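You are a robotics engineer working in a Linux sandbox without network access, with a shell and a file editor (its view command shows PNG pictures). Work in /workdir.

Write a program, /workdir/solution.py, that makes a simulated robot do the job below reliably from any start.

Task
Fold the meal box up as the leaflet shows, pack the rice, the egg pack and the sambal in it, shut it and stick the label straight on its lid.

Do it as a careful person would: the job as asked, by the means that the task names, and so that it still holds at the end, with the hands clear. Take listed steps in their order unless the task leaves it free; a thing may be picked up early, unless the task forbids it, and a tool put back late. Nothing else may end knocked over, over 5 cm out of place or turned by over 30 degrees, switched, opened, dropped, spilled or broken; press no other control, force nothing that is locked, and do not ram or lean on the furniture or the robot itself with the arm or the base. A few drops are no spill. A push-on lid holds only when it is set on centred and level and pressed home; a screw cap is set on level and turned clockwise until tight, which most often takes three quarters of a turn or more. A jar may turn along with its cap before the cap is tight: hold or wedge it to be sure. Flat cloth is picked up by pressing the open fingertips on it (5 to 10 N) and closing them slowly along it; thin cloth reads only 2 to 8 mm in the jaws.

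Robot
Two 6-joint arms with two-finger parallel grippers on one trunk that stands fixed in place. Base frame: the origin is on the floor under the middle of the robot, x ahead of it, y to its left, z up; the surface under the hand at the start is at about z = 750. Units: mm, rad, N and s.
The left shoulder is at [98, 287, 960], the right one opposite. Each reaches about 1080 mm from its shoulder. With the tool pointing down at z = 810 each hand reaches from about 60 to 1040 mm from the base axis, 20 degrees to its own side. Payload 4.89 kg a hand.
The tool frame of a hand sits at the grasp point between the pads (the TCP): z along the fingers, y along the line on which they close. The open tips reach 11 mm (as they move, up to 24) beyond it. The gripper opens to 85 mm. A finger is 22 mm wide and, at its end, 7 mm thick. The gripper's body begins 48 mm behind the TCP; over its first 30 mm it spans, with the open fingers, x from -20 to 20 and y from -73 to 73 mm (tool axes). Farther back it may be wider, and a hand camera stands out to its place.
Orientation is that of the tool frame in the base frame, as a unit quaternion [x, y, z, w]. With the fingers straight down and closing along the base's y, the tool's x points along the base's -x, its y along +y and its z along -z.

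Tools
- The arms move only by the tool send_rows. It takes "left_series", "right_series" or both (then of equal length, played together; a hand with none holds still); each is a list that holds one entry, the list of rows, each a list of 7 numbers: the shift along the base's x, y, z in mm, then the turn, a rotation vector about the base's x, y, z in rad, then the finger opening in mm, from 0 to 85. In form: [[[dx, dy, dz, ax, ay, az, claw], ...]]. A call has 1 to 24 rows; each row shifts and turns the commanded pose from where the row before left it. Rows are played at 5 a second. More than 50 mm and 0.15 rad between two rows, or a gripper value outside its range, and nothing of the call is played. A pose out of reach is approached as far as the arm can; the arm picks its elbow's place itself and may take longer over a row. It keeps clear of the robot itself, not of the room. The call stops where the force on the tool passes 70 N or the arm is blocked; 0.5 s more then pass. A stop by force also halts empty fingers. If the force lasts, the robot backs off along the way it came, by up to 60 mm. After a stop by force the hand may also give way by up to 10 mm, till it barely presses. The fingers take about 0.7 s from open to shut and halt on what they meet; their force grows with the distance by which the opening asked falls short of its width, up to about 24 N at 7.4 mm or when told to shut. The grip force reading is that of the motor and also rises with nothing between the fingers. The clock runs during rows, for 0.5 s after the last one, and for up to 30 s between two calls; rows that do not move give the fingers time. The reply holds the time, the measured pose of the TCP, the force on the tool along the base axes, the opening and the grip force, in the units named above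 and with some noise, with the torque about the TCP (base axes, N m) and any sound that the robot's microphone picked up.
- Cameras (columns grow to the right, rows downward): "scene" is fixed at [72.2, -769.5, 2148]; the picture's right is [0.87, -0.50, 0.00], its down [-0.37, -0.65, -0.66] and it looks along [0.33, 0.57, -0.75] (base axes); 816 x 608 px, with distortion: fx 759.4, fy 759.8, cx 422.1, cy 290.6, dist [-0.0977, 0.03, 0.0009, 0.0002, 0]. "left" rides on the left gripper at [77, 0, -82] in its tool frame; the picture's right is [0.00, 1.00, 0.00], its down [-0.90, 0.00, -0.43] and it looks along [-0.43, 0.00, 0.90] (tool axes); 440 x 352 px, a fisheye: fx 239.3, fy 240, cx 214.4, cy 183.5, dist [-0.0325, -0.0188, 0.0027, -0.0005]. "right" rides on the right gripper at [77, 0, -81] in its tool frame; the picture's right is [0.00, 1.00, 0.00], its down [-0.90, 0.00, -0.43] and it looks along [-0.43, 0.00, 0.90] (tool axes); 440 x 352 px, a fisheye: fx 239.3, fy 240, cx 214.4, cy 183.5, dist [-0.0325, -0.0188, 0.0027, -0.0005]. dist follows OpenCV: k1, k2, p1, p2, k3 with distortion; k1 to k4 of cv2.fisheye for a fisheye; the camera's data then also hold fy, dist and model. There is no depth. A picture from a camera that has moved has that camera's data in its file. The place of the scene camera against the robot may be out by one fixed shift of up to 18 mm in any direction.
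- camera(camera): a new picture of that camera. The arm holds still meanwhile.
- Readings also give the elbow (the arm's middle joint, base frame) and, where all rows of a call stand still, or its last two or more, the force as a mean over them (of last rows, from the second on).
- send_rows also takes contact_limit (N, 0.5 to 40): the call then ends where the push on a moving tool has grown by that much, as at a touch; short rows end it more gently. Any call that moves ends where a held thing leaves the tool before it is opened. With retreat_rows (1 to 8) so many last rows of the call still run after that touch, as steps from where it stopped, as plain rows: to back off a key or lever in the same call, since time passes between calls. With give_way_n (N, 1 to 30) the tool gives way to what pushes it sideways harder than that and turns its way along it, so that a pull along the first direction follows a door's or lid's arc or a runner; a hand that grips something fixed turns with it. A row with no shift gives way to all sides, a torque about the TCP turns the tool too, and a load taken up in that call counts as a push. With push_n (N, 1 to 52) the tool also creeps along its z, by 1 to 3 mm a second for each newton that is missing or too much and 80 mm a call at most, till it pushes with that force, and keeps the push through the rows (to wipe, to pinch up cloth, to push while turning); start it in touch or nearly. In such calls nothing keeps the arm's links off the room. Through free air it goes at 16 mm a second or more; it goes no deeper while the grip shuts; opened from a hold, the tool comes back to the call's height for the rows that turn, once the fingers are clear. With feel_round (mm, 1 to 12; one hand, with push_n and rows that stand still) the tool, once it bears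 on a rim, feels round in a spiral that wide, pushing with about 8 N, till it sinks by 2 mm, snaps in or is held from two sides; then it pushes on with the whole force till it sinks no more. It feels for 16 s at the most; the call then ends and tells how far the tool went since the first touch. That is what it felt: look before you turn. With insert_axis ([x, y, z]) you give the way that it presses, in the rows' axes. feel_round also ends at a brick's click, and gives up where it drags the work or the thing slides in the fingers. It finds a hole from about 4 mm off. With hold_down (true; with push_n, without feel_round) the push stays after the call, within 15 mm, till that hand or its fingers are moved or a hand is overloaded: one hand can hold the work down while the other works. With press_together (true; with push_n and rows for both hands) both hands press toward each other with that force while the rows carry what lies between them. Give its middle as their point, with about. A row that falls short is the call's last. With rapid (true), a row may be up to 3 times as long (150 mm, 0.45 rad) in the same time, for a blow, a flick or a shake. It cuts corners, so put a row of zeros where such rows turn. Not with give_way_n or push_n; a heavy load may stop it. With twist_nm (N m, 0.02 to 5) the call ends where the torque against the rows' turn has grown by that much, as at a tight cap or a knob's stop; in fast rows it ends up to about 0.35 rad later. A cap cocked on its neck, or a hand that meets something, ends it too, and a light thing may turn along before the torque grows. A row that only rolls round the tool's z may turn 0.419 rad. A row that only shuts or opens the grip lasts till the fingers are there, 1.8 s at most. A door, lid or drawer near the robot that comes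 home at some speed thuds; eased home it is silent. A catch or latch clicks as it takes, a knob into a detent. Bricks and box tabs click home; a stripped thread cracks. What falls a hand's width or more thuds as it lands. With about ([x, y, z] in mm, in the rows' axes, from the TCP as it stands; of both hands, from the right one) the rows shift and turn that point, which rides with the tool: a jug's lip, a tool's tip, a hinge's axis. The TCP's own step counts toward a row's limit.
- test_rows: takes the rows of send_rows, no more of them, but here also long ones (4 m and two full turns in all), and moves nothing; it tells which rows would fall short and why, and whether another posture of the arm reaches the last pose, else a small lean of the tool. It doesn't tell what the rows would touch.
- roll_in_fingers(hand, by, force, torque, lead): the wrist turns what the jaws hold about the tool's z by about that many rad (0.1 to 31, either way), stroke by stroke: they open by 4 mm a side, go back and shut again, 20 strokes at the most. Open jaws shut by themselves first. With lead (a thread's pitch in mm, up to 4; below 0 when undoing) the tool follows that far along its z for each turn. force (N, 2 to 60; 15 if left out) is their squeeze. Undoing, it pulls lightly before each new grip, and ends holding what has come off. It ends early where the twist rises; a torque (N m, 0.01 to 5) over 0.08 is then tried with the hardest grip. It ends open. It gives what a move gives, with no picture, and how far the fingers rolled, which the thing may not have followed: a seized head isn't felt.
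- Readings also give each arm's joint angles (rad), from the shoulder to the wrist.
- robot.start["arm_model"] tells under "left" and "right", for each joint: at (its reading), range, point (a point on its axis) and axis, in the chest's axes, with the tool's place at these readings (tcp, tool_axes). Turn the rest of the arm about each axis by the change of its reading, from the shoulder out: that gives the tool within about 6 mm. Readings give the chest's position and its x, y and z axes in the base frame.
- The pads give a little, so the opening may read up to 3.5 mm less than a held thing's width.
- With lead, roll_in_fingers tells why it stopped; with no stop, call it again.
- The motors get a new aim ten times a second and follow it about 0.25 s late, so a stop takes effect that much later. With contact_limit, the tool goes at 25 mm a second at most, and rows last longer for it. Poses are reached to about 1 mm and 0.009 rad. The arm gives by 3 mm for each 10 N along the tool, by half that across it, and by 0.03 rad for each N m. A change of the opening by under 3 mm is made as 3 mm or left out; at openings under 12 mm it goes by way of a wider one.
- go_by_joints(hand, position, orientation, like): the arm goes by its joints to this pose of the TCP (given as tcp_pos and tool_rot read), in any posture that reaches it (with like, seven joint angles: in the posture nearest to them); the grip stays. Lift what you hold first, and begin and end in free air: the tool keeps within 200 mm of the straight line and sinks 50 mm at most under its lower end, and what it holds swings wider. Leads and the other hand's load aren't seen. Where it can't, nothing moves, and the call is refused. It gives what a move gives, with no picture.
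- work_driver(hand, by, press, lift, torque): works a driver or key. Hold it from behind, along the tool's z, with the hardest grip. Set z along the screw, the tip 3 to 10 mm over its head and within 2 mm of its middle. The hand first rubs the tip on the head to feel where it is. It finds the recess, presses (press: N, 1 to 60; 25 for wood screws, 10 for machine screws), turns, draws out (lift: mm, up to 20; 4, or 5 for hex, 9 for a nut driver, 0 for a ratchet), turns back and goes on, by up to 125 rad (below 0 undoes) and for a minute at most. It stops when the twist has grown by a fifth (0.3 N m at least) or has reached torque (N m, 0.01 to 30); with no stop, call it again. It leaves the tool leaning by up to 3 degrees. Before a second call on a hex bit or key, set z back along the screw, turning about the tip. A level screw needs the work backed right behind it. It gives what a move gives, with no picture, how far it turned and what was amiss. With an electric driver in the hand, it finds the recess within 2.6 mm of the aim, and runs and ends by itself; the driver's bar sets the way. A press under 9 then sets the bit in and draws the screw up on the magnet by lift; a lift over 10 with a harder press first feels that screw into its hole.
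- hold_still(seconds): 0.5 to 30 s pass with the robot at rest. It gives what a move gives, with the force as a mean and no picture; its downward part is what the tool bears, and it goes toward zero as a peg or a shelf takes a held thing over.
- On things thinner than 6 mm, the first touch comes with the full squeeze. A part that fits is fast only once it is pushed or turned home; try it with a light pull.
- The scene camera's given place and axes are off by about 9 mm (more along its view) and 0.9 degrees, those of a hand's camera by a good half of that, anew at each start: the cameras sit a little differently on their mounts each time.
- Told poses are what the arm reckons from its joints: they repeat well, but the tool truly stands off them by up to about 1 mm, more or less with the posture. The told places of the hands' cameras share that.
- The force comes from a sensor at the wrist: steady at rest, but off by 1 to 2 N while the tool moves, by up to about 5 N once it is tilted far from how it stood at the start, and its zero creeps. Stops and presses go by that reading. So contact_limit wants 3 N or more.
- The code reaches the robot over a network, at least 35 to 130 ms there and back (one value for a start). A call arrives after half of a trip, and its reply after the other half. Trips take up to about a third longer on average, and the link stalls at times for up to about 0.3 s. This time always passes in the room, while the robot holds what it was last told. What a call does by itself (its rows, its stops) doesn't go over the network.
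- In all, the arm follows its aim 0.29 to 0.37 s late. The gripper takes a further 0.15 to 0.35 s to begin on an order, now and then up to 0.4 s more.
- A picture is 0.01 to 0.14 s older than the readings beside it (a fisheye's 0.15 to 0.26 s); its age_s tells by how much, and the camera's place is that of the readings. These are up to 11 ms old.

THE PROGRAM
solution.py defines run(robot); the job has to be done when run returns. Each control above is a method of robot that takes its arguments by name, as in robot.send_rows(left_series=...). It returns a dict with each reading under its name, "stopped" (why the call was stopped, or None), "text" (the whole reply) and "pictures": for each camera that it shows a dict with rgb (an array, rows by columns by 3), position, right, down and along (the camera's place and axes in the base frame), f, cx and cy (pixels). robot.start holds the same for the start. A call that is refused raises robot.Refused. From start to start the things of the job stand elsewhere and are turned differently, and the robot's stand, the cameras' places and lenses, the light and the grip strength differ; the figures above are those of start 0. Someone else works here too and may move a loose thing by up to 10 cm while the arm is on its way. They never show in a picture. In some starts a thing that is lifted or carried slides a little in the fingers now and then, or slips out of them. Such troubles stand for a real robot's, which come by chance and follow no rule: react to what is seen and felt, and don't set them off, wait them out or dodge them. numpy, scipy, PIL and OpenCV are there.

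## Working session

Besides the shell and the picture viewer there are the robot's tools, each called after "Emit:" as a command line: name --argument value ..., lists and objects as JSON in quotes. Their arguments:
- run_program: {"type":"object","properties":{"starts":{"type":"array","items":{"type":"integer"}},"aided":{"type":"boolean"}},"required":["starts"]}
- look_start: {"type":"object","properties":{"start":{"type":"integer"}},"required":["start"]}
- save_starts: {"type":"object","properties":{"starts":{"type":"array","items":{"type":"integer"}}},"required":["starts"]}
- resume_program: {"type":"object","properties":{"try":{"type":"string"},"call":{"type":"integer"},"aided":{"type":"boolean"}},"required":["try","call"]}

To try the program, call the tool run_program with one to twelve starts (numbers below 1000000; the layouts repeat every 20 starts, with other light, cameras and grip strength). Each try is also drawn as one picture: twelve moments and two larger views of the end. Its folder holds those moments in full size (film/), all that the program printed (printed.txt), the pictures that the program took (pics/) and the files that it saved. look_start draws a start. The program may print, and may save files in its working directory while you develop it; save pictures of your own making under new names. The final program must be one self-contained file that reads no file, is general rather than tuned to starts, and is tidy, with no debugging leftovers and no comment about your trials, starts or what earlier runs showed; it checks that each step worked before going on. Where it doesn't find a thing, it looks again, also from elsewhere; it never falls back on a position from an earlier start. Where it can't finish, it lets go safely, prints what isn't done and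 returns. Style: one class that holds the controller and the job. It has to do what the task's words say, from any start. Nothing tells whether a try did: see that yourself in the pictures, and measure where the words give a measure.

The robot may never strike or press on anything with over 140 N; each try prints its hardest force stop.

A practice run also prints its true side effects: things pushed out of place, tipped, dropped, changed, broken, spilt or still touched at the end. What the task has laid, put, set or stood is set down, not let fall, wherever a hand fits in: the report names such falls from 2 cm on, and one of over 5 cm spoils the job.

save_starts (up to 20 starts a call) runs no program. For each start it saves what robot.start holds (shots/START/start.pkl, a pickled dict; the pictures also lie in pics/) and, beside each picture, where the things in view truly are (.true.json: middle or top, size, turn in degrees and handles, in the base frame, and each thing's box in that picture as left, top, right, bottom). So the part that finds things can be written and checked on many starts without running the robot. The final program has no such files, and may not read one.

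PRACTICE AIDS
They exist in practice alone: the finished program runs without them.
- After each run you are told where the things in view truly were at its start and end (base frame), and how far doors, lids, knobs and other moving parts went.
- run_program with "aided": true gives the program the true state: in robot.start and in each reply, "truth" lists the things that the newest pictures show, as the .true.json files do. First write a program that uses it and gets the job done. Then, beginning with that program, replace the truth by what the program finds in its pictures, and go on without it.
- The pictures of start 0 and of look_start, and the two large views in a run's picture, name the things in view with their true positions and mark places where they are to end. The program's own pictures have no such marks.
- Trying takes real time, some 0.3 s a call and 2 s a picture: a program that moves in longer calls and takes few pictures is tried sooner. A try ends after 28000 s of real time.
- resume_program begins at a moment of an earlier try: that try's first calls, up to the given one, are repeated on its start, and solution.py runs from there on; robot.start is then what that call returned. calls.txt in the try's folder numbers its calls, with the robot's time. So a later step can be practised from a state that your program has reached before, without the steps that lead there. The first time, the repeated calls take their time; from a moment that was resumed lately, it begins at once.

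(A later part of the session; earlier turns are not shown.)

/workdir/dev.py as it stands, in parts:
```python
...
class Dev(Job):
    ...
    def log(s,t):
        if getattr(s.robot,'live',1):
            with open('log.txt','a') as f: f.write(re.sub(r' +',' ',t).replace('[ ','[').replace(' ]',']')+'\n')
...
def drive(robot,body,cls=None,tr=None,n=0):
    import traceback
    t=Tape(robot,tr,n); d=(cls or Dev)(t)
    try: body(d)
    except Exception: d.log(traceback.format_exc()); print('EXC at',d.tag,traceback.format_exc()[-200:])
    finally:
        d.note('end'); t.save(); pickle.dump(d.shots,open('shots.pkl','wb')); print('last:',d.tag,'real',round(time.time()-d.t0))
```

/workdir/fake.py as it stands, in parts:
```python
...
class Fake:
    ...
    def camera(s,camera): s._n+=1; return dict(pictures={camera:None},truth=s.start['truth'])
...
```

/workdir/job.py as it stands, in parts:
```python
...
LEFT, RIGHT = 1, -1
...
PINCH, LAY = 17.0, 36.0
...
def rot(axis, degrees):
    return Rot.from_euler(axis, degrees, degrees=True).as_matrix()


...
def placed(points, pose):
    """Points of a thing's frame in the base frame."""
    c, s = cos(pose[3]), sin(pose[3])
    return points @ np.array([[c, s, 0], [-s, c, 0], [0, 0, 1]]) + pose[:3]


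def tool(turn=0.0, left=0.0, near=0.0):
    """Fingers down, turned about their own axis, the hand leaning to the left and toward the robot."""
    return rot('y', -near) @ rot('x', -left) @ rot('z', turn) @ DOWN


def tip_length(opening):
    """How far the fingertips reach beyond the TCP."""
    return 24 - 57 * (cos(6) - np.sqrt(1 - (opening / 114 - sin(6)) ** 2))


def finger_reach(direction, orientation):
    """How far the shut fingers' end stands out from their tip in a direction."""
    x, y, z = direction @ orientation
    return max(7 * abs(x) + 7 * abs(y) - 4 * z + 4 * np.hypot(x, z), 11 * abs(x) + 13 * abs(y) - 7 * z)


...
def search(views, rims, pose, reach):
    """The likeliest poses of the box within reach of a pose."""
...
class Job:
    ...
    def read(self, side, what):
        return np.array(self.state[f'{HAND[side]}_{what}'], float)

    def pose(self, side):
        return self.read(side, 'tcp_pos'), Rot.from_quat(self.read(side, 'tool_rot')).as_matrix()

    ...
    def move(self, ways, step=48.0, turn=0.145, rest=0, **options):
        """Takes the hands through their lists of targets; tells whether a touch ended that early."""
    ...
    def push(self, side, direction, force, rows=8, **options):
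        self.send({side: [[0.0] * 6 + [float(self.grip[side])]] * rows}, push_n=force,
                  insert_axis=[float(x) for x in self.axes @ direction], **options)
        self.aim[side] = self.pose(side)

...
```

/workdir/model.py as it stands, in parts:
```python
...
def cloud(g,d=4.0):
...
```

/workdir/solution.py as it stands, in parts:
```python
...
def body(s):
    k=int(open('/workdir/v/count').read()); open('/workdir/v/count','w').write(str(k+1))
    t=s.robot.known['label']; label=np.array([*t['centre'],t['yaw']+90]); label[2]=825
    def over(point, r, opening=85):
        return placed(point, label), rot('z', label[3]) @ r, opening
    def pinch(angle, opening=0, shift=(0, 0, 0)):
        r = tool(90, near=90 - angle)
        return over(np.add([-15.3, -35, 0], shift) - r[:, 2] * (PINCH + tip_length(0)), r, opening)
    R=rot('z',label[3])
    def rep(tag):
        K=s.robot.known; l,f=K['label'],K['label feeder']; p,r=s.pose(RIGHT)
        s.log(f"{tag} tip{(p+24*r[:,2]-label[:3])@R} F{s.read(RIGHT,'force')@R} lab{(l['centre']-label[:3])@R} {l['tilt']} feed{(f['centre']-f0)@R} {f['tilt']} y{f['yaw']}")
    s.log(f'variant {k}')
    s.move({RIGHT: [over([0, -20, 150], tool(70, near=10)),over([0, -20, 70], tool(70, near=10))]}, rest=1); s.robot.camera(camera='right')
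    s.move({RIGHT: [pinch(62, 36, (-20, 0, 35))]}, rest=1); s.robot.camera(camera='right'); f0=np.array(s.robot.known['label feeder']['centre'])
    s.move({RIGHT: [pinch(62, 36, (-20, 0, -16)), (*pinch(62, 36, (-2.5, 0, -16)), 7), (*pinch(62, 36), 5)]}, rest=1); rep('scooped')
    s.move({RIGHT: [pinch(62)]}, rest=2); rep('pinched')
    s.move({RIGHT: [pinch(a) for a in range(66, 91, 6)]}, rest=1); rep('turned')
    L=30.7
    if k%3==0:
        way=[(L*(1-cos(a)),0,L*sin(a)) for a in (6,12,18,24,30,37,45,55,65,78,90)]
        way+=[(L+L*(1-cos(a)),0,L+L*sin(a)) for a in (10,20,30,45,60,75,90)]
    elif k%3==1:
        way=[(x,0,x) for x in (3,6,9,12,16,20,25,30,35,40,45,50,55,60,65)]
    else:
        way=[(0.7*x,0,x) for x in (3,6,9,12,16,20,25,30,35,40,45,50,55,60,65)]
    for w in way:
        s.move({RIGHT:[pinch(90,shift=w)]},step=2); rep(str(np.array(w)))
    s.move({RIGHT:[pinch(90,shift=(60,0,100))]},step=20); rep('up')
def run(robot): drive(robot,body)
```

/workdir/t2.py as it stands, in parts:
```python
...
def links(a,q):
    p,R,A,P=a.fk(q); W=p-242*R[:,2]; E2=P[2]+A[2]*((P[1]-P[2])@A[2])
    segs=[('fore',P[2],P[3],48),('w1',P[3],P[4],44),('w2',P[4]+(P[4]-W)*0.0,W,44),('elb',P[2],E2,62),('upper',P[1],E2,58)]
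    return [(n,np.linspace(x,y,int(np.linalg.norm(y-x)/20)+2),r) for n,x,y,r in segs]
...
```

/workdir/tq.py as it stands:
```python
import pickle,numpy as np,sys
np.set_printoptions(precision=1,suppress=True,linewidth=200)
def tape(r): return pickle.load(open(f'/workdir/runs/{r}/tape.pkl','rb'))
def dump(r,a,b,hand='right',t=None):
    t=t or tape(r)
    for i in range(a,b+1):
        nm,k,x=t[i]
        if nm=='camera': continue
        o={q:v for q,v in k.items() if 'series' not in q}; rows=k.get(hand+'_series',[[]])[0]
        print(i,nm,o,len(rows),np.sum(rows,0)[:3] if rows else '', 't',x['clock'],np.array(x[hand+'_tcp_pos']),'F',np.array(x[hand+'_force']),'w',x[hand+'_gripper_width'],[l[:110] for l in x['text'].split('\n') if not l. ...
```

```bash
cd /workdir; cat > t10.py <<'E'
from t2 import *
import itertools
def seq(a,targets):
    p0,R0,_,_=a.fk(a.q); out=[]
    for p,R,g in targets:
        w=Rot.from_matrix(R@R0.T).as_rotvec()
        for f in np.linspace(0,1,9)[1:]:
            q,e,er,sv=a.ik(p0+(p-p0)*f,Rot.from_rotvec(w*f).as_matrix()@R0); a.q=q
        out.append((p,R,g,q,e,sv)); p0,R0=p,R
    return out
def body(a,p,R,g,q):
    C=np.vstack([c[::3] for k,c in model.cloud(round(g),6.0).items()])@R.T+p; K=links(a,q)
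    return np.vstack([C[::2]]+[k[1] for k in K]),np.concatenate([0*C[::2,0]]+[0*k[1][:,0]+k[2] for k in K])
for turn,left,near,pt in [(-90,40,0,(64,30)),(-90,35,20,(64,30)),(-90,45,15,(64,35)),(-90,50,25,(64,35)),(-45,40,25,(66,35))]:
  res=[]
  for n in range(20):
    f=Fake(n); t=f.T['label']; label=np.array([*t['centre'],t['yaw']+90])
    over=lambda point,r,o=85:(placed(np.array(point,float),label),rot('z',label[3])@r,o)
    def pinch(angle, opening=0, shift=(0, 0, 0)):
        r = tool(90, near=90 - angle)
        return over(np.add([-15.3, -35, 0], shift) - r[:, 2] * (PINCH + tip_length(0)), r, opening)
    Rr=seq(f.arm['right'],[over([10,0,110],tool()),pinch(62,36,(-20,0,35)),pinch(90),pinch(90,shift=(25,0,50)),pinch(90,shift=(25,0,100))])[1:]
    r=tool(turn,left=left,near=near)
    Ll=seq(f.arm['left'],[(np.array([520,240,1000]),tool(-90,left=15),85),over(np.array([*pt,60])-24*r[:,2],r,0),over(np.array([*pt,0])-24*r[:,2],r,0)])[1:]
    a=f.arm['left']; e=max(x[4] for x in Ll); sv=min(x[5] for x in Ll); m=min(np.minimum(x[3]-a.rng[:,0],a.rng[:,1]-x[3]).min() for x in Ll)
    A,ra=body(a,*Ll[-1][:4]); d=[]
    for x in Rr:
        B,rb=body(f.arm['right'],*x[:4]); d.append((cdist(A,B)-ra[:,None]-rb).min())
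    zmin=min(Q[:,2].min()-rr-750 for _,Q,rr in links(a,Ll[-1][3]))
    res.append((e,sv*100,m*100,min(d),Ll[-1][3][2]*100,zmin))
  print(turn,left,near,pt); print(np.array(res).T.round().astype(int))
E
OMP_NUM_THREADS=1 python t10.py
```

```text
-90 40 0 (64, 30)
[[  0   0   0   0   0 165   0   0   0 198   0   0   0   0   0   0  39   0   0   0]
 [ 37  50  20  40  50   2  44  41  49   2  35  27  22  31  43  45   2  27  22  36]
 [ 95  99  41  89  99   0 104  81 103   0  87  46  45  80  86  94   0  59  38  74]
 [ 54  54  54  54  54  54  54  54  54  54  54  54  54  54  54  54  54  54  54  54]
 [106 125  51  98 125   3 130  87 132   3  93  53  54  88  96 112  12  67  46  80]
 [152 152 152 152 152 152 152 152 152  95 152 152 152 152 152 152 152 152 152 152]]
-90 35 20 (64, 30)
[[  0   0   0   0   0   0   0   0   0   0   0   0   0   0   0   0   0   0   0   0]
 [ 46  50  38  48  49  31  51  44  52  29  46  37  39  41  47  50  29  41  36  44]
 [101  97  84  92  97  59 107  83 103  51  95  63  85 101  87  95  47  87  65  83]
 [ 28  28  28  28  28  28  28  28  28  28  28  28  28  28  28  28  28  28  28  28]
 [127 121  90 111 120  65 141  91 133  58 114  69  91 120 100 117  54  97  70  92]
 [152 152 152 152 152 152 152 152 152 152 152 152 152 152 152 152 152 152 152 152]]
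-90 45 15 (64, 35)
[[  0   0   0   0   0   0   0   0   0   0   0   0   0   0   0   0   0   0   0   0]
 [ 42  55  34  48  55  29  49  50  55  29  43  42  35  36  51  52  35  38  40  47]
 [ 98  97  80  91  97  56 105  84 102  52  92  73  81  96  88  95  58  84  72  83]
 [ 56  56  56  56  56  56  56  56  56  56  56  56  56  56  56  56  56  56  56  56]
 [126 133  86 116 132  62 145 102 142  57 115  79  88 114 110 125  62  96  77 100]
 [152 136 152 143 136 152 145 137 137 152 152 141 152 152 138 139 144 152 145 141]]
-90 50 25 (64, 35)
[[  0   0   0   0   0   0   0   0   0   0   0   0   0   0   0   0   0   0   0   0]
 [ 43  58  37  53  58  36  51  56  58  38  45  50  39  35  57  57  44  41  47  53]
 [ 95  93  80  88  93  69 100  81  98  66  89  72  80  95  85  91  66  82  72  81]
 [ 63  63  63  63  63  63  63  63  63  63  63  63  63  63  63  63  63  63  63  63]
 [133 135  96 122 135  75 150 107 146  70 122  87  98 124 115 130  73 105  86 106]
 [118 101 126 105 101 121 107 101 101 115 114 103 124 143 102 102 106 119 106 104]]
-45 40 25 (66, 35)
[[  0   0   0   0   0   0   0   0   0   0   0   0   0   0   0   0   0   0   0   0]
 [ 47  53  41  52  52  37  53  50  55  37  48  45  41  40  52  54  39  44  44  50]
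 [100  96  84  92  96  71 105  83 101  65  94  74  85  99  87  95  63  87  75  84]
 [ 49  49  49  49  49  49  49  49  49  49  49  49  49  49  49  49  49  49  49  49]
 [133 128  97 118 127  75 147 100 140  69 121  81  99 126 109 125  68 105  82 101]
 [152 140 152 142 141 152 143 140 140 150 149 141 152 152 140 140 143 152 143 141]]
```

```bash
cd /workdir; python - <<'E'
s=open('solution.py').read()
s=s.replace("    s.move({RIGHT: [pinch(62, 36, (-20, 0, -16))","""    r=tool(-90,left=44,near=18); z=finger_reach(np.array([0,0,-1]),r)
    s.move({LEFT:[(np.array([520,240,1000]),tool(-90,left=15),85),over([66,14,z+50]-24*r[:,2],r,0),over([66,14,z+4]-24*r[:,2],r,0)]})
    s.push(LEFT,[0,0,-1],30,hold_down=True); p,r=s.pose(LEFT); s.log(f"left {(p+24*r[:,2]-label[:3])@R} {z} {s.read(LEFT,'force')}"); s.robot.camera(camera='right'); s.robot.camera(camera='left')
    s.move({RIGHT: [pinch(62, 36, (-20, 0, -16))""")
a=s.index("    if k%3==0"); b=s.index("    for w in way")
s=s[:a]+"    way=[([0.1,0.35,0.6][k%3]*x,0,x) for x in (3,6,8,10,12,14,17,20,25,30,35,40,45,50,55,60,65)]\n"+s[b:]
s=s.replace("s.move({RIGHT:[pinch(90,shift=(60,0,100))]},step=20); rep('up')","s.move({RIGHT:[pinch(90,shift=(20,0,100))]},step=20); rep('up'); s.robot.camera(camera='left')")
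open('solution.py','w').write(s)
E
echo 0 > v/count
```

```text
(no output)
```

Emit:
run_program --starts '[31,36,29]' --aided true

```text
start 31: the program ran to its end; ended at 46 s after 31 calls; force stops 0; side effects: meal label feed is still touched; meal label is still touched; picture: runs/059_start31/film.png
truly, at the start (base frame, mm): meal box middle [505.0, -77.0, 751.0], turned -127.0 degrees; rice middle [556.0, 254.0, 768.0], turned 48.0 degrees; meal box inside top [508.0, -80.0, 753.0], turned -127.0 degrees; egg pack middle [492.0, 311.0, 768.0], turned 48.0 degrees; sambal middle [432.0, 364.0, 767.0], turned 48.0 degrees; label middle [624.0, -431.0, 825.0], turned -84.0 degrees; meal box back wall middle [583.0, -135.0, 751.0], turned to -0.0 degrees (shut 90.0, open 0.0); meal board middle [489.0, 314.0, 765.0], turned 48.0 degrees; meal box right back ear middle [509.0, -232.0, 751.0], turned to 0.0 degrees (shut 90.0, open 0.0); meal box right outer wall middle [424.0, -186.0, 751.0], turned to -0.0 degrees (shut 90.0, open 0.0); meal box lid middle [659.0, -192.0, 751.0], turned to -0.0 degrees (shut 90.0, open 0.0); meal box right lid wing middle [591.0, -284.0, 751.0], turned to 0.0 degrees (shut 90.0, open 0.0); meal box right wall top middle [400.0, -218.0, 751.0], turned to 0.0 degrees (shut 90.0, open 0.0); meal box left inner wall middle [633.0, 94.0, 751.0], turned to 0.0 degrees (shut 90.0, open 0.0); meal box left back ear middle [655.0, -36.0, 751.0], turned to 0.0 degrees (shut 90.0, open 0.0); meal box front wall middle [427.0, -20.0, 751.0], turned to 0.0 degrees (shut 90.0, open 0.0)
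truly, at the end (base frame, mm): meal box middle [505.0, -77.0, 751.0], turned -127.0 degrees; rice middle [556.0, 254.0, 768.0], turned 48.0 degrees; meal box inside top [508.0, -80.0, 753.0], turned -127.0 degrees; egg pack middle [492.0, 311.0, 768.0], turned 48.0 degrees; sambal middle [432.0, 364.0, 767.0], turned 48.0 degrees; label middle [627.0, -435.0, 899.0], turned -84.0 degrees; label feeder middle [662.0, -429.0, 787.0], turned -83.0 degrees; meal box right lid wing middle [591.0, -284.0, 751.0], turned to 0.0 degrees (shut 90.0, open 0.0); meal box tuck flap middle [733.0, -247.0, 751.0], turned to -0.0 degrees (shut 90.0, open 0.0); meal box lid middle [659.0, -192.0, 751.0], turned to -0.0 degrees (shut 90.0, open 0.0); meal box right back ear middle [509.0, -232.0, 751.0], turned to 0.0 degrees (shut 90.0, open 0.0); meal box back wall middle [583.0, -135.0, 751.0], turned to -0.0 degrees (shut 90.0, open 0.0); meal box right outer wall middle [424.0, -186.0, 751.0], turned to -0.0 degrees (shut 90.0, open 0.0); meal box right wall top middle [400.0, -218.0, 751.0], turned to 0.0 degrees (shut 90.0, open 0.0); meal box right inner wall middle [377.0, -249.0, 751.0], turned to 0.0 degrees (shut 90.0, open 0.0); folded yellow t-shirt middle [592.0, -780.0, 781.0], turned -89.0 degrees
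truly, parts that move: meal box back wall turns from 90 (shut) to 0 (open) degrees: -0 at the start, -0 to -0 on the way, -0 at the end; meal box right back ear turns from 90 (shut) to 0 (open) degrees: 0 at the start, 0 to 0 on the way, 0 at the end; meal box right outer wall turns from 90 (shut) to 0 (open) degrees: -0 at the start, -0 to -0 on the way, -0 at the end; meal box lid turns from 90 (shut) to 0 (open) degrees: -0 at the start, -0 to -0 on the way, -0 at the end; meal box right lid wing turns from 90 (shut) to 0 (open) degrees: 0 at the start, 0 to 0 on the way, 0 at the end; meal box right wall top turns from 90 (shut) to 0 (open) degrees: 0 at the start, 0 to 0 on the way, 0 at the end; meal box left inner wall turns from 90 (shut) to 0 (open) degrees: 0 at the start, 0 to 0 on the way, 0 at the end; meal box left back ear turns from 90 (shut) to 0 (open) degrees: 0 at the start, 0 to 0 on the way, 0 at the end
last: end real 63

start 36: the program ran to its end; ended at 45 s after 31 calls; force stops 0; side effects: meal label feed is still touched; meal label is still touched; picture: runs/059_start36/film.png
truly, at the start (base frame, mm): meal box middle [612.0, -19.0, 751.0], turned -121.0 degrees; rice middle [686.0, 296.0, 768.0], turned 105.0 degrees; meal box inside top [615.0, -21.0, 753.0], turned -121.0 degrees; egg pack middle [604.0, 273.0, 768.0], turned 105.0 degrees; sambal middle [527.0, 252.0, 767.0], turned 105.0 degrees; label middle [622.0, -443.0, 825.0], turned -91.0 degrees; meal box right lid wing middle [718.0, -216.0, 751.0], turned to 0.0 degrees (shut 90.0, open 0.0); meal box right back ear middle [631.0, -173.0, 751.0], turned to 0.0 degrees (shut 90.0, open 0.0); label feeder middle [659.0, -444.0, 787.0],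 turned -91.0 degrees; meal box right wall top middle [522.0, -169.0, 751.0], turned to 0.0 degrees (shut 90.0, open 0.0); meal box right outer wall middle [542.0, -135.0, 751.0], turned to -0.0 degrees (shut 90.0, open 0.0); meal box right inner wall middle [502.0, -203.0, 751.0], turned to 0.0 degrees (shut 90.0, open 0.0); meal box lid middle [777.0, -118.0, 751.0], turned to -0.0 degrees (shut 90.0, open 0.0); meal box back wall middle [695.0, -69.0, 751.0], turned to -0.0 degrees (shut 90.0, open 0.0); meal board middle [600.0, 272.0, 765.0], turned 105.0 degrees; meal box tuck flap middle [856.0, -165.0, 751.0], turned to -0.0 degrees (shut 90.0, open 0.0)
truly, at the end (base frame, mm): meal box middle [612.0, -19.0, 751.0], turned -121.0 degrees; rice middle [686.0, 296.0, 768.0], turned 105.0 degrees; meal box inside top [615.0, -21.0, 753.0], turned -121.0 degrees; egg pack middle [604.0, 273.0, 768.0], turned 105.0 degrees; sambal middle [527.0, 252.0, 767.0], turned 105.0 degrees; label middle [625.0, -444.0, 904.0], turned -91.0 degrees; label feeder middle [659.0, -444.0, 787.0], turned -91.0 degrees; meal box right lid wing middle [718.0, -216.0, 751.0], turned to 0.0 degrees (shut 90.0, open 0.0); meal box right back ear middle [631.0, -173.0, 751.0], turned to 0.0 degrees (shut 90.0, open 0.0); meal box right inner wall middle [502.0, -203.0, 751.0], turned to 0.0 degrees (shut 90.0, open 0.0); meal box right wall top middle [522.0, -169.0, 751.0], turned to 0.0 degrees (shut 90.0, open 0.0); meal box tuck flap middle [856.0, -165.0, 751.0], turned to -0.0 degrees (shut 90.0, open 0.0); meal box lid middle [777.0, -118.0, 751.0], turned to -0.0 degrees (shut 90.0, open 0.0); meal box right outer wall middle [542.0, -135.0, 751.0], turned to -0.0 degrees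 (shut 90.0, open 0.0); meal box back wall middle [695.0, -69.0, 751.0], turned to -0.0 degrees (shut 90.0, open 0.0); folded yellow t-shirt middle [692.0, -780.0, 781.0], turned -89.0 degrees
truly, parts that move: meal box right lid wing turns from 90 (shut) to 0 (open) degrees: 0 at the start, 0 to 0 on the way, 0 at the end; meal box right back ear turns from 90 (shut) to 0 (open) degrees: 0 at the start, 0 to 0 on the way, 0 at the end; meal box right wall top turns from 90 (shut) to 0 (open) degrees: 0 at the start, 0 to 0 on the way, 0 at the end; meal box right outer wall turns from 90 (shut) to 0 (open) degrees: -0 at the start, -0 to -0 on the way, -0 at the end; meal box right inner wall turns from 90 (shut) to 0 (open) degrees: 0 at the start, 0 to 0 on the way, 0 at the end; meal box lid turns from 90 (shut) to 0 (open) degrees: -0 at the start, -0 to -0 on the way, -0 at the end; meal box back wall turns from 90 (shut) to 0 (open) degrees: -0 at the start, -0 to -0 on the way, -0 at the end; meal box tuck flap turns from 90 (shut) to 0 (open) degrees: -0 at the start, -0 to -0 on the way, -0 at the end
last: end real 61

start 29: the program ran to its end; ended at 44 s after 31 calls; force stops 0; side effects: meal label feed is still touched; meal label is still touched; picture: runs/059_start29/film.png
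truly, at the start (base frame, mm): meal box middle [561.0, -30.0, 751.0], turned -74.0 degrees; rice middle [478.0, 290.0, 768.0], turned -58.0 degrees; meal box inside top [565.0, -29.0, 753.0], turned -74.0 degrees; egg pack middle [550.0, 335.0, 768.0], turned -58.0 degrees; sambal middle [618.0, 377.0, 767.0], turned -58.0 degrees; label middle [641.0, -390.0, 825.0], turned -103.0 degrees; meal board middle [555.0, 337.0, 765.0], turned -58.0 degrees; meal box right outer wall middle [598.0, -160.0, 751.0], turned to -0.0 degrees (shut 90.0, open 0.0); meal box right back ear middle [686.0, -122.0, 751.0], turned to 0.0 degrees (shut 90.0, open 0.0); meal box right wall top middle [608.0, -198.0, 751.0], turned to 0.0 degrees (shut 90.0, open 0.0); meal box right inner wall middle [619.0, -236.0, 751.0], turned to 0.0 degrees (shut 90.0, open 0.0); meal box back wall middle [655.0, -4.0, 751.0], turned to -0.0 degrees (shut 90.0, open 0.0); meal box right front ear middle [502.0, -173.0, 751.0], turned to -0.0 degrees (shut 90.0, open 0.0); meal box right lid wing middle [777.0, -88.0, 751.0], turned to 0.0 degrees (shut 90.0, open 0.0); meal box left inner wall middle [503.0, 176.0, 751.0], turned to 0.0 degrees (shut 90.0, open 0.0); meal box front wall middle [468.0, -56.0, 751.0], turned to 0.0 degrees (shut 90.0, open 0.0)
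truly, at the end (base frame, mm): meal box middle [561.0, -30.0, 751.0], turned -74.0 degrees; rice middle [478.0, 290.0, 768.0], turned -58.0 degrees; meal box inside top [565.0, -29.0, 753.0], turned -74.0 degrees; egg pack middle [550.0, 335.0, 768.0], turned -58.0 degrees; sambal middle [618.0, 377.0, 767.0], turned -58.0 degrees; label middle [644.0, -393.0, 901.0], turned -102.0 degrees; label feeder middle [677.0, -399.0, 787.0], turned -103.0 degrees; meal box right inner wall middle [619.0, -236.0, 751.0], turned to 0.0 degrees (shut 90.0, open 0.0); meal box right wall top middle [608.0, -198.0, 751.0], turned to 0.0 degrees (shut 90.0, open 0.0); meal box right outer wall middle [598.0, -160.0, 751.0], turned to -0.0 degrees (shut 90.0, open 0.0); meal box right back ear middle [686.0, -122.0, 751.0], turned to 0.0 degrees (shut 90.0, open 0.0); meal box right front ear middle [502.0, -173.0, 751.0], turned to -0.0 degrees (shut 90.0, open 0.0); meal box right lid wing middle [777.0, -88.0, 751.0], turned to 0.0 degrees (shut 90.0, open 0.0); meal box back wall middle [655.0, -4.0, 751.0], turned to -0.0 degrees (shut 90.0, open 0.0); folded yellow t-shirt middle [642.0, -780.0, 781.0], turned -89.0 degrees; folded yellow t-shirt middle [645.0, -776.0, 760.0], turned -91.0 degrees
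truly, parts that move: meal box right outer wall turns from 90 (shut) to 0 (open) degrees: -0 at the start, -0 to -0 on the way, -0 at the end; meal box right back ear turns from 90 (shut) to 0 (open) degrees: 0 at the start, 0 to 0 on the way, 0 at the end; meal box right wall top turns from 90 (shut) to 0 (open) degrees: 0 at the start, 0 to 0 on the way, 0 at the end; meal box right inner wall turns from 90 (shut) to 0 (open) degrees: 0 at the start, 0 to 0 on the way, 0 at the end; meal box back wall turns from 90 (shut) to 0 (open) degrees: -0 at the start, -0 to -0 on the way, -0 at the end; meal box right front ear turns from 90 (shut) to 0 (open) degrees: -0 at the start, -0 to -0 on the way, -0 at the end; meal box right lid wing turns from 90 (shut) to 0 (open) degrees: 0 at the start, 0 to 0 on the way, 0 at the end; meal box left inner wall turns from 90 (shut) to 0 (open) degrees: 0 at the start, 0 to 0 on the way, 0 at the end
last: end real 62
```

```bash
cd /workdir; for d in runs/059_*; do echo $d; cat $d/log.txt; done
```

```text
runs/059_start29
variant 0
left [66.5 14.8 7.8] 7.855429396403147 [-2.6 2. 31.]
scooped tip[-23.7 -34.6 15.3] F[-0.7 -1.6 -0.3] lab[1. 0.2 6.] 0 feed[0. 0. 0.] 0 y-103.0
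pinched tip[-24.9 -34.2 18.8] F[-5.1 0. 8.9] lab[3.9 0.9 13.] 0 feed[0. 0. 0.] 0 y-103.0
turned tip[-15. -34.2 20.8] F[-1.4 -0.4 8.6] lab[3.9 0.9 15.] 0 feed[0. 0. 0.] 0 y-103.0
[0.3 0. 3.] tip[-15. -34.2 20.7] F[-1. 0.6 1.6] lab[3.9 0.9 15.] 0 feed[0. 0. 0.] 0 y-103.0
[0.6 0. 6.] tip[-15. -34.1 20.7] F[-0.5 0.9 -7.5] lab[3.9 0.9 15.] 0 feed[0. 0. 0.] 0 y-103.0
[0.8 0. 8.] tip[-14.9 -34. 21.] F[-1.4 1.5 -10.2] lab[3.9 0.9 15.] 0 feed[0. 0. 0.] 0 y-103.0
[1. 0. 10.] tip[-14.9 -33.3 22.3] F[-1.1 3.5 -13.7] lab[4.1 -0.1 16.] 0 feed[0. 0. 0.] 0 y-103.0
[1.2 0. 12.] tip[-15.1 -32.6 23.4] F[-0.1 5.3 -16.1] lab[4.1 -0.1 17.] 0 feed[0. 0. 1.] 0 y-103.0
[1.4 0. 14.] tip[-14.4 -32.3 25.3] F[0. 7.5 -17.4] lab[4.1 -0.1 18.] 0 feed[0. 0. 1.] 0 y-103.0
[1.7 0. 17.] tip[-13.9 -35. 34.7] F[0.1 0.3 -0.4] lab[5.5 -1.8 22.] 16 feed[0. 0. 0.] 0 y-103.0
[2. 0. 20.] tip[-14. -34.8 36.6] F[0.2 0. 0.] lab[5.5 -1.8 23.] 17 feed[0. 0. 0.] 0 y-103.0
[2.5 0. 25.] tip[-13.2 -34.1 42.] F[0.2 -0.1 -0.3] lab[6.5 -1.6 26.] 22 feed[0. 0. 0.] 0 y-103.0
[3. 0. 30.] tip[-12.8 -34.2 47.7] F[0.6 0.2 -0.6] lab[6.5 -1.6 28.] 27 feed[0. 0. 0.] 0 y-103.0
[3.5 0. 35.] tip[-12.7 -34.1 52.8] F[0.5 0.3 -0.6] lab[6.5 -1.6 31.] 32 feed[0. 0. 0.] 0 y-103.0
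[4. 0. 40.] tip[-11.4 -33.4 57.5] F[0.6 0.1 -0.5] lab[7.5 -1.3 33.] 36 feed[0. 0. 0.] 0 y-103.0
[4.5 0. 45.] tip[-11.3 -33.6 62.4] F[0.6 0.2 -0.6] lab[7.5 -1.3 36.] 41 feed[0. 0. 0.] 0 y-103.0
[5. 0. 50.] tip[-10.7 -33.9 67.5] F[0.4 -0. -0.2] lab[7.7 -2.3 38.] 46 feed[0. 0. 0.] 0 y-103.0
[5.5 0. 55.] tip[-9.6 -33.1 73.] F[0.6 0. -0.6] lab[7.5 -1.3 41.] 53 feed[0. 0. 0.] 0 y-103.0
[6. 0. 60.] tip[-9.1 -33.5 77.5] F[0.5 0.2 -0.5] lab[6.5 -1.6 43.] 59 feed[0. 0. 0.] 0 y-103.0
[6.5 0. 65.] tip[-8.2 -33.6 82.7] F[0.5 0. -0.7] lab[6.5 -1.6 46.] 67 feed[0. 0. 0.] 0 y-103.0
up tip[4.8 -32.8 117.3] F[0.1 0.1 -0.7] lab[4.8 -3. 75.] 89 feed[0. 0. 0.] 0 y-103.0
end #31 t=44 |l [189.5 -410.7 82.8] F[-2 2 29] w0 |r [118.3 -443. 192.3] F[0 0 -1] w0 | box[41. -50. 16. 0.]
runs/059_start31
variant 1
left [66.3 13.9 8.] 7.855429396403147 [-4.3 5.9 29.4]
scooped tip[-24.5 -34.9 15.2] F[-1. -0.8 1.1] lab[0. 0. 5.] 0 feed[0. 0. 0.] 0 y-84.0
pinched tip[-26. -35.3 22.] F[-7.8 -1.5 15.7] lab[0. 0. 13.] 0 feed[0. 0. 0.] 0 y-84.0
turned tip[-14.4 -34.8 25.1] F[-0.6 2.5 16.3] lab[0.1 1. 15.] 0 feed[0. 0. 0.] 0 y-84.0
[1. 0. 3.] tip[-14. -34.8 25.1] F[-1.3 4. 11.7] lab[0.1 1. 15.] 0 feed[0. 0. 0.] 0 y-84.0
[2.1 0. 6.] tip[-13.5 -34.9 25.2] F[-1.9 3.2 6.1] lab[0.1 1. 15.] 0 feed[0. 0. 0.] 0 y-84.0
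[2.8 0. 8.] tip[-13.1 -35. 25.] F[-2.7 2.9 1.] lab[0.1 1. 15.] 0 feed[0. 0. 0.] 0 y-84.0
[3.5 0. 10.] tip[-12.8 -35. 25.] F[-3.4 2.6 -3.4] lab[0.1 1. 15.] 0 feed[0. 0. 0.] 0 y-84.0
[4.2 0. 12.] tip[-12.8 -34.9 25.1] F[-3.1 1.4 -8.1] lab[0.1 1. 15.] 0 feed[0. 0. 0.] 0 y-84.0
[4.9 0. 14.] tip[-12.5 -34.7 25.1] F[-3.7 2.3 -12.6] lab[1.1 0.9 15.] 0 feed[0. 0. 0.] 0 y-84.0
[5.9 0. 17.] tip[-12.1 -34.6 26.9] F[-2.7 2.3 -16.3] lab[1.1 0.9 17.] 1 feed[1. -0.1 1.] 1 y-84.0
[7. 0. 20.] tip[-11. -34.5 28.5] F[-2. 1.8 -18.6] lab[3.1 0.7 18.] 2 feed[1. -0.1 2.] 2 y-84.0
[8.8 0. 25.] tip[-9. -34.1 32.3] F[-0.7 2.7 -23.1] lab[5.2 1.5 21.] 4 feed[3. -0.3 4.] 4 y-84.0
[10.5 0. 30.] tip[-6.4 -33.4 35.9] F[-1.1 3.6 -25.7] lab[8.2 1.2 23.] 5 feed[4. -0.4 6.] 5 y-84.0
[12.2 0. 35.] tip[-5.1 -32.6 39.4] F[0.2 5.4 -29.6] lab[9.2 1. 25.] 6 feed[5. -0.5 7.] 6 y-84.0
[14. 0. 40.] tip[-1.7 -34.7 57.7] F[0.3 -0.2 -0.1] lab[12.7 -3.3 32.] 34 feed[0.8 -2.1 0.] 0 y-83.0
[15.7 0. 45.] tip[0.3 -35.2 62.7] F[-0.1 -0.1 -0.4] lab[14.6 -4.6 34.] 39 feed[0.8 -2.1 0.] 0 y-83.0
[17.5 0. 50.] tip[1.9 -34.4 68.2] F[0.2 -0.1 0.1] lab[15.7 -3.7 37.] 45 feed[0.8 -2.1 0.] 0 y-83.0
[19.2 0. 55.] tip[3.8 -35. 72.8] F[-0.4 0.1 -0.2] lab[15.6 -4.7 39.] 50 feed[0.8 -2.1 0.] 0 y-83.0
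[21. 0. 60.] tip[5.6 -34.7 78.1] F[-0.2 -0.2 -0.1] lab[15.6 -4.7 42.] 56 feed[0.8 -2.1 0.] 0 y-83.0
[22.8 0. 65.] tip[7.7 -34.1 83.1] F[-0.3 -0.3 -0.1] lab[14.7 -3.6 44.] 64 feed[0.8 -2.1 0.] 0 y-83.0
up tip[4.6 -34.5 117.9] F[0.1 -0. -0.3] lab[4.6 -4.5 74.] 89 feed[0.8 -2.1 0.] 0 y-83.0
end #31 t=46 |l [168.7 -431.2 83.2] F[-1 1 29] w0 |r [112.1 -484.8 192.9] F[0 0 0] w0 | box[-15. -97. -37. 0.]
runs/059_start36
variant 2
left [65.6 13.5 8.4] 7.855429396403147 [-5.1 6.5 29.8]
scooped tip[-24.2 -34.7 14.9] F[0.7 1.5 2.2] lab[0. 0. 6.] 0 feed[0. 0. 0.] 0 y-91.0
pinched tip[-25.6 -35.3 18.9] F[-3.9 -0.4 11.7] lab[0. 0. 13.] 0 feed[0. 0. 0.] 0 y-91.0
turned tip[-15.8 -35.5 20.6] F[-0.7 -0.3 8.1] lab[0. 0. 15.] 0 feed[0. 0. 0.] 0 y-91.0
[1.8 0. 3.] tip[-15. -35.7 20.4] F[-3. -1.9 3.9] lab[0. 0. 15.] 0 feed[0. 0. 0.] 0 y-91.0
[3.6 0. 6.] tip[-14.6 -35.6 20.6] F[-5.5 -2.4 -2.3] lab[0. 0. 15.] 0 feed[0. 0. 0.] 0 y-91.0
[4.8 0. 8.] tip[-14.4 -35.6 20.8] F[-5.7 -2. -6.2] lab[1. 0. 15.] 0 feed[0. 0. 0.] 0 y-91.0
[6. 0. 10.] tip[-12.6 -34.4 22.2] F[-6.1 1.7 -8.1] lab[1. 0. 16.] 0 feed[0. 0. 0.] 0 y-91.0
[7.2 0. 12.] tip[-9. -35. 28.5] F[-0.1 0.3 -0.5] lab[7. -0.9 20.] 11 feed[0. 0. 0.] 0 y-91.0
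[8.4 0. 14.] tip[-7.9 -34.9 30.3] F[0.1 -0.2 0.4] lab[8. -0.9 21.] 15 feed[0. 0. 0.] 0 y-91.0
[10.2 0. 17.] tip[-5.6 -35.1 33.6] F[0.1 0.2 0.3] lab[11. -0.8 22.] 18 feed[0. 0. 0.] 0 y-91.0
[12. 0. 20.] tip[-3.7 -34.6 36.5] F[0.5 -0.3 0.1] lab[13. -0.8 24.] 20 feed[0. 0. 0.] 0 y-91.0
[15. 0. 25.] tip[-0.7 -34.5 41.7] F[-0.4 -1.1 0.7] lab[16. -0.7 26.] 25 feed[0. 0. 0.] 0 y-91.0
[18. 0. 30.] tip[2.3 -34.9 46.6] F[-0.6 -0. -0.1] lab[18. -0.7 29.] 29 feed[0. 0. 0.] 0 y-91.0
[21. 0. 35.] tip[5.4 -34.8 51.2] F[-0.2 0.2 -0.3] lab[21. -0.6 31.] 34 feed[0. 0. 0.] 0 y-91.0
[24. 0. 40.] tip[7.8 -34.3 57.] F[-0.3 -0. -0.3] lab[23. -0.6 34.] 39 feed[0. 0. 0.] 0 y-91.0
[27. 0. 45.] tip[10.7 -34.4 61.8] F[-0.5 0.1 0.2] lab[25. -0.6 36.] 44 feed[0. 0. 0.] 0 y-91.0
[30. 0. 50.] tip[14.5 -34.7 66.6] F[0.7 -0.2 0.2] lab[26. -1.5 39.] 49 feed[0. 0. 0.] 0 y-91.0
[33. 0. 55.] tip[17.5 -34.5 72.1] F[0.5 0.1 0.1] lab[25. -1.6 41.] 55 feed[0. 0. 0.] 0 y-91.0
[36. 0. 60.] tip[20.4 -34.5 76.9] F[-0.4 -0.1 -0.3] lab[25. -2.6 44.] 59 feed[0. 0. 0.] 0 y-91.0
[39. 0. 65.] tip[23. -33.9 82.1] F[0.4 0.4 0.5] lab[24. -2.6 47.] 62 feed[0. 0. 0.] 0 y-91.0
up tip[3.7 -34. 116.6] F[0.1 0.6 -0.6] lab[4. -0.9 79.] 89 feed[0. 0. 0.] 0 y-91.0
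end #31 t=44 |l [168.3 -451.1 83.4] F[-2 3 30] w0 |r [105.1 -497.1 191.6] F[0 1 -1] w0 | box[92. -39. -31. 0.]
```

```bash
cd /workdir; python - <<'E'
from tq import *
import re,glob
for d in sorted(glob.glob('runs/056_*')):
    m=re.search(r'^scooped #(\d+)',open(d+'/log.txt').read(),re.M)
    if not m: continue
    n=int(m[1]); t=tape(d[5:]); o=d[-7:]
    g=lambda i,nm:[x for x in t[i][2].get('truth',[]) if x['name']==nm]
    f0=np.array(g(n,'label feeder')[0]['centre']); l0=np.array(g(n,'label')[0]['centre'])
    for i in (n+1,n+2,n+3,n+4):
        f=g(i,'label feeder'); l=g(i,'label')
        o+=f" | F{np.round(t[i][2]['right_force']).astype(int)} l{(l[0]['centre']-l0).astype(int)} {l[0]['tilt']}"+(f" f{(f[0]['centre']-f0).astype(int)[:2]} {f[0]['tilt']}" if f and i>n+2 else '')
    print(re.sub(' +',' ',o))
E
```

```text
start20 | F[-8 -1 10] l[0 0 8] 0 | F[-5 -2 10] l[0 0 9] 0 | F[ 1 0 -13] l[ 4 0 14] 3 f[ 2 -1] 3 | F[-1 0 -1] l[ 3 0 73] 90 f[-12 -1] 0
start22 | F[-1 0 1] l[4 0 7] 0 | F[-3 -1 0] l[4 0 8] 0 | F[-3 0 0] l[ 5 0 12] 9 f[0 0] 0 | F[0 0 0] l[ 4 -3 67] 90 f[0 0] 0
start26 | F[-4 -2 11] l[0 0 7] 0 | F[ 0 1 10] l[0 0 8] 0 | F[ 4 2 -15] l[ 4 -1 13] 3 f[2 0] 3 | F[ 0 -1 0] l[ 3 -2 72] 91 f[-24 -1] 0
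start27 | F[-2 -1 -1] l[0 1 7] 0 | F[-5 -1 -1] l[0 2 8] 0 | F[ 3 3 -15] l[ 7 3 16] 5 f[3 1] 5 | F[ 0 0 -1] l[ 6 -3 74] 92 f[ 1 -1] 0
start29 | F[-6 0 8] l[3 0 6] 0 | F[-2 -1 10] l[3 0 8] 0 | F[ 3 3 -13] l[ 7 -1 14] 3 f[2 0] 3 | F[0 0 0] l[ 2 -3 72] 92 f[0 0] 0
start30 | F[-1 2 2] l[0 0 7] 0 | F[-3 0 1] l[0 0 8] 0 | F[0 0 0] l[ 4 -1 16] 20 f[ 1 -1] 0 | F[0 0 0] l[ 3 -1 77] 93 f[ 1 -1] 0
start31 | F[-6 0 14] l[0 0 7] 0 | F[-2 0 14] l[0 1 9] 0 | F[ 0 2 -11] l[ 3 1 13] 2 f[2 0] 2 | F[0 0 1] l[ 6 -1 72] 86 f[-47 -8] 0
start33 | F[-5 0 9] l[6 0 6] 0 | F[ 0 -2 8] l[7 0 8] 0 | F[0 0 0] l[ 8 -1 14] 17 f[0 0] 0 | F[ 1 -1 0] l[ 2 -3 74] 92 f[0 0] 0
start36 | F[-4 0 14] l[0 0 7] 0 | F[ 2 0 11] l[0 0 9] 0 | F[-2 3 -2] l[ 1 0 13] 7 f[0 0] 0 | F[1 0 0] l[ 2 -1 72] 92 f[0 0] 0
start38 | F[-7 2 7] l[0 0 7] 0 | F[-2 2 10] l[0 0 8] 0 | F[ 1 6 -14] l[ 4 0 13] 3 f[2 0] 3 | F[-1 2 -2] l[ 3 -2 72] 92 f[ 0 -1] 0
start39 | F[ 1 -1 0] l[0 0 7] 0 | F[2 0 0] l[0 0 9] 0 | F[ 5 2 -16] l[ 4 0 15] 4 f[1 0] 4 | F[ 0 0 -1] l[ 3 -1 77] 93 f[-4 -1] 0
```

```bash
cd /workdir; cat > solution.py <<'E'
import sys,os
sys.path.insert(0,'/workdir')
from dev import *
def body(s):
    k=int(open('/workdir/v/count').read()); open('/workdir/v/count','w').write(str(k+1))
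    t=s.robot.known['label']; label=np.array([*t['centre'],t['yaw']+90]); label[2]=825
    def over(point, r, opening=85):
        return placed(point, label), rot('z', label[3]) @ r, opening
    def pinch(angle, opening=0, shift=(0, 0, 0), depth=22, extra=np.eye(3)):
        r = extra@tool(90, near=90 - angle)
        return over(np.add([-15.3, 0, 0], shift) + extra@[0,-35,0] - r[:, 2] * (depth + tip_length(0)), r, opening)
    R=rot('z',label[3])
    def rep(tag):
        K=s.robot.known; l,f=K['label'],K['label feeder']; p,r=s.pose(RIGHT)
        s.log(f"{tag} tip{(p+24*r[:,2]-label[:3])@R} F{s.read(RIGHT,'force')@R} T{s.read(RIGHT,'wrist_torque')@R*10} L{np.round(s.read(LEFT,'force')@R)} lab{np.round((l['centre']-label[:3])@R)} {l['tilt']} feed{np.round((f['centre']-f0)@R)} {f['tilt']}")
        return np.linalg.norm(s.read(RIGHT,'force'))
    s.log(f'variant {k}')
    s.move({RIGHT: [over([0, -20, 150], tool(70, near=10)),over([0, -20, 70], tool(70, near=10))]}, rest=1); s.robot.camera(camera='right')
    s.move({RIGHT: [pinch(62, 36, (-20, 0, 35),17)]}, rest=1); s.robot.camera(camera='right'); f0=np.array(s.robot.known['label feeder']['centre'])
    r=tool(-90,left=44,near=18); z=finger_reach(np.array([0,0,-1]),r)
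    s.move({LEFT:[(np.array([520,240,1000]),tool(-90,left=15),85),over([66,14,z+50]-24*r[:,2],r,0),over([66,14,z+4]-24*r[:,2],r,0)]})
    s.push(LEFT,[0,0,-1],30,hold_down=True)
    s.move({RIGHT: [pinch(62, 36, (-20, 0, -16),17), (*pinch(62, 36, (-2.5, 0, -16),17), 7), (*pinch(62, 36,depth=17), 5)]}, rest=1); rep('scooped')
    s.move({RIGHT: [pinch(62,20,depth=20)]}); rep('half')
    s.move({RIGHT: [pinch(62)]}, rest=2); rep('pinched')
    a0=62
    def free():
        return s.robot.known['label']['tilt']-s.robot.known['label feeder']['tilt']>4
    for a in [(120,62,30),(30,62,120),(105,45,135)][k%3]:
        s.move({RIGHT: [pinch(x) for x in np.linspace(a0,a,int(abs(a-a0)/6)+2)[1:]]}, rest=1); a0=a; rep(f'turned {a}')
        if free(): break
        for d in range(24,40,2):
            s.move({RIGHT:[pinch(a,depth=d)]},rest=1)
            if rep(f' {d}')>17 or free(): break
        if free(): break
        s.move({RIGHT:[pinch(a)]})
    s.log(f'free {free()}')
def run(robot): drive(robot,body)
E
echo 0 > v/count
```

```text
(no output)
```

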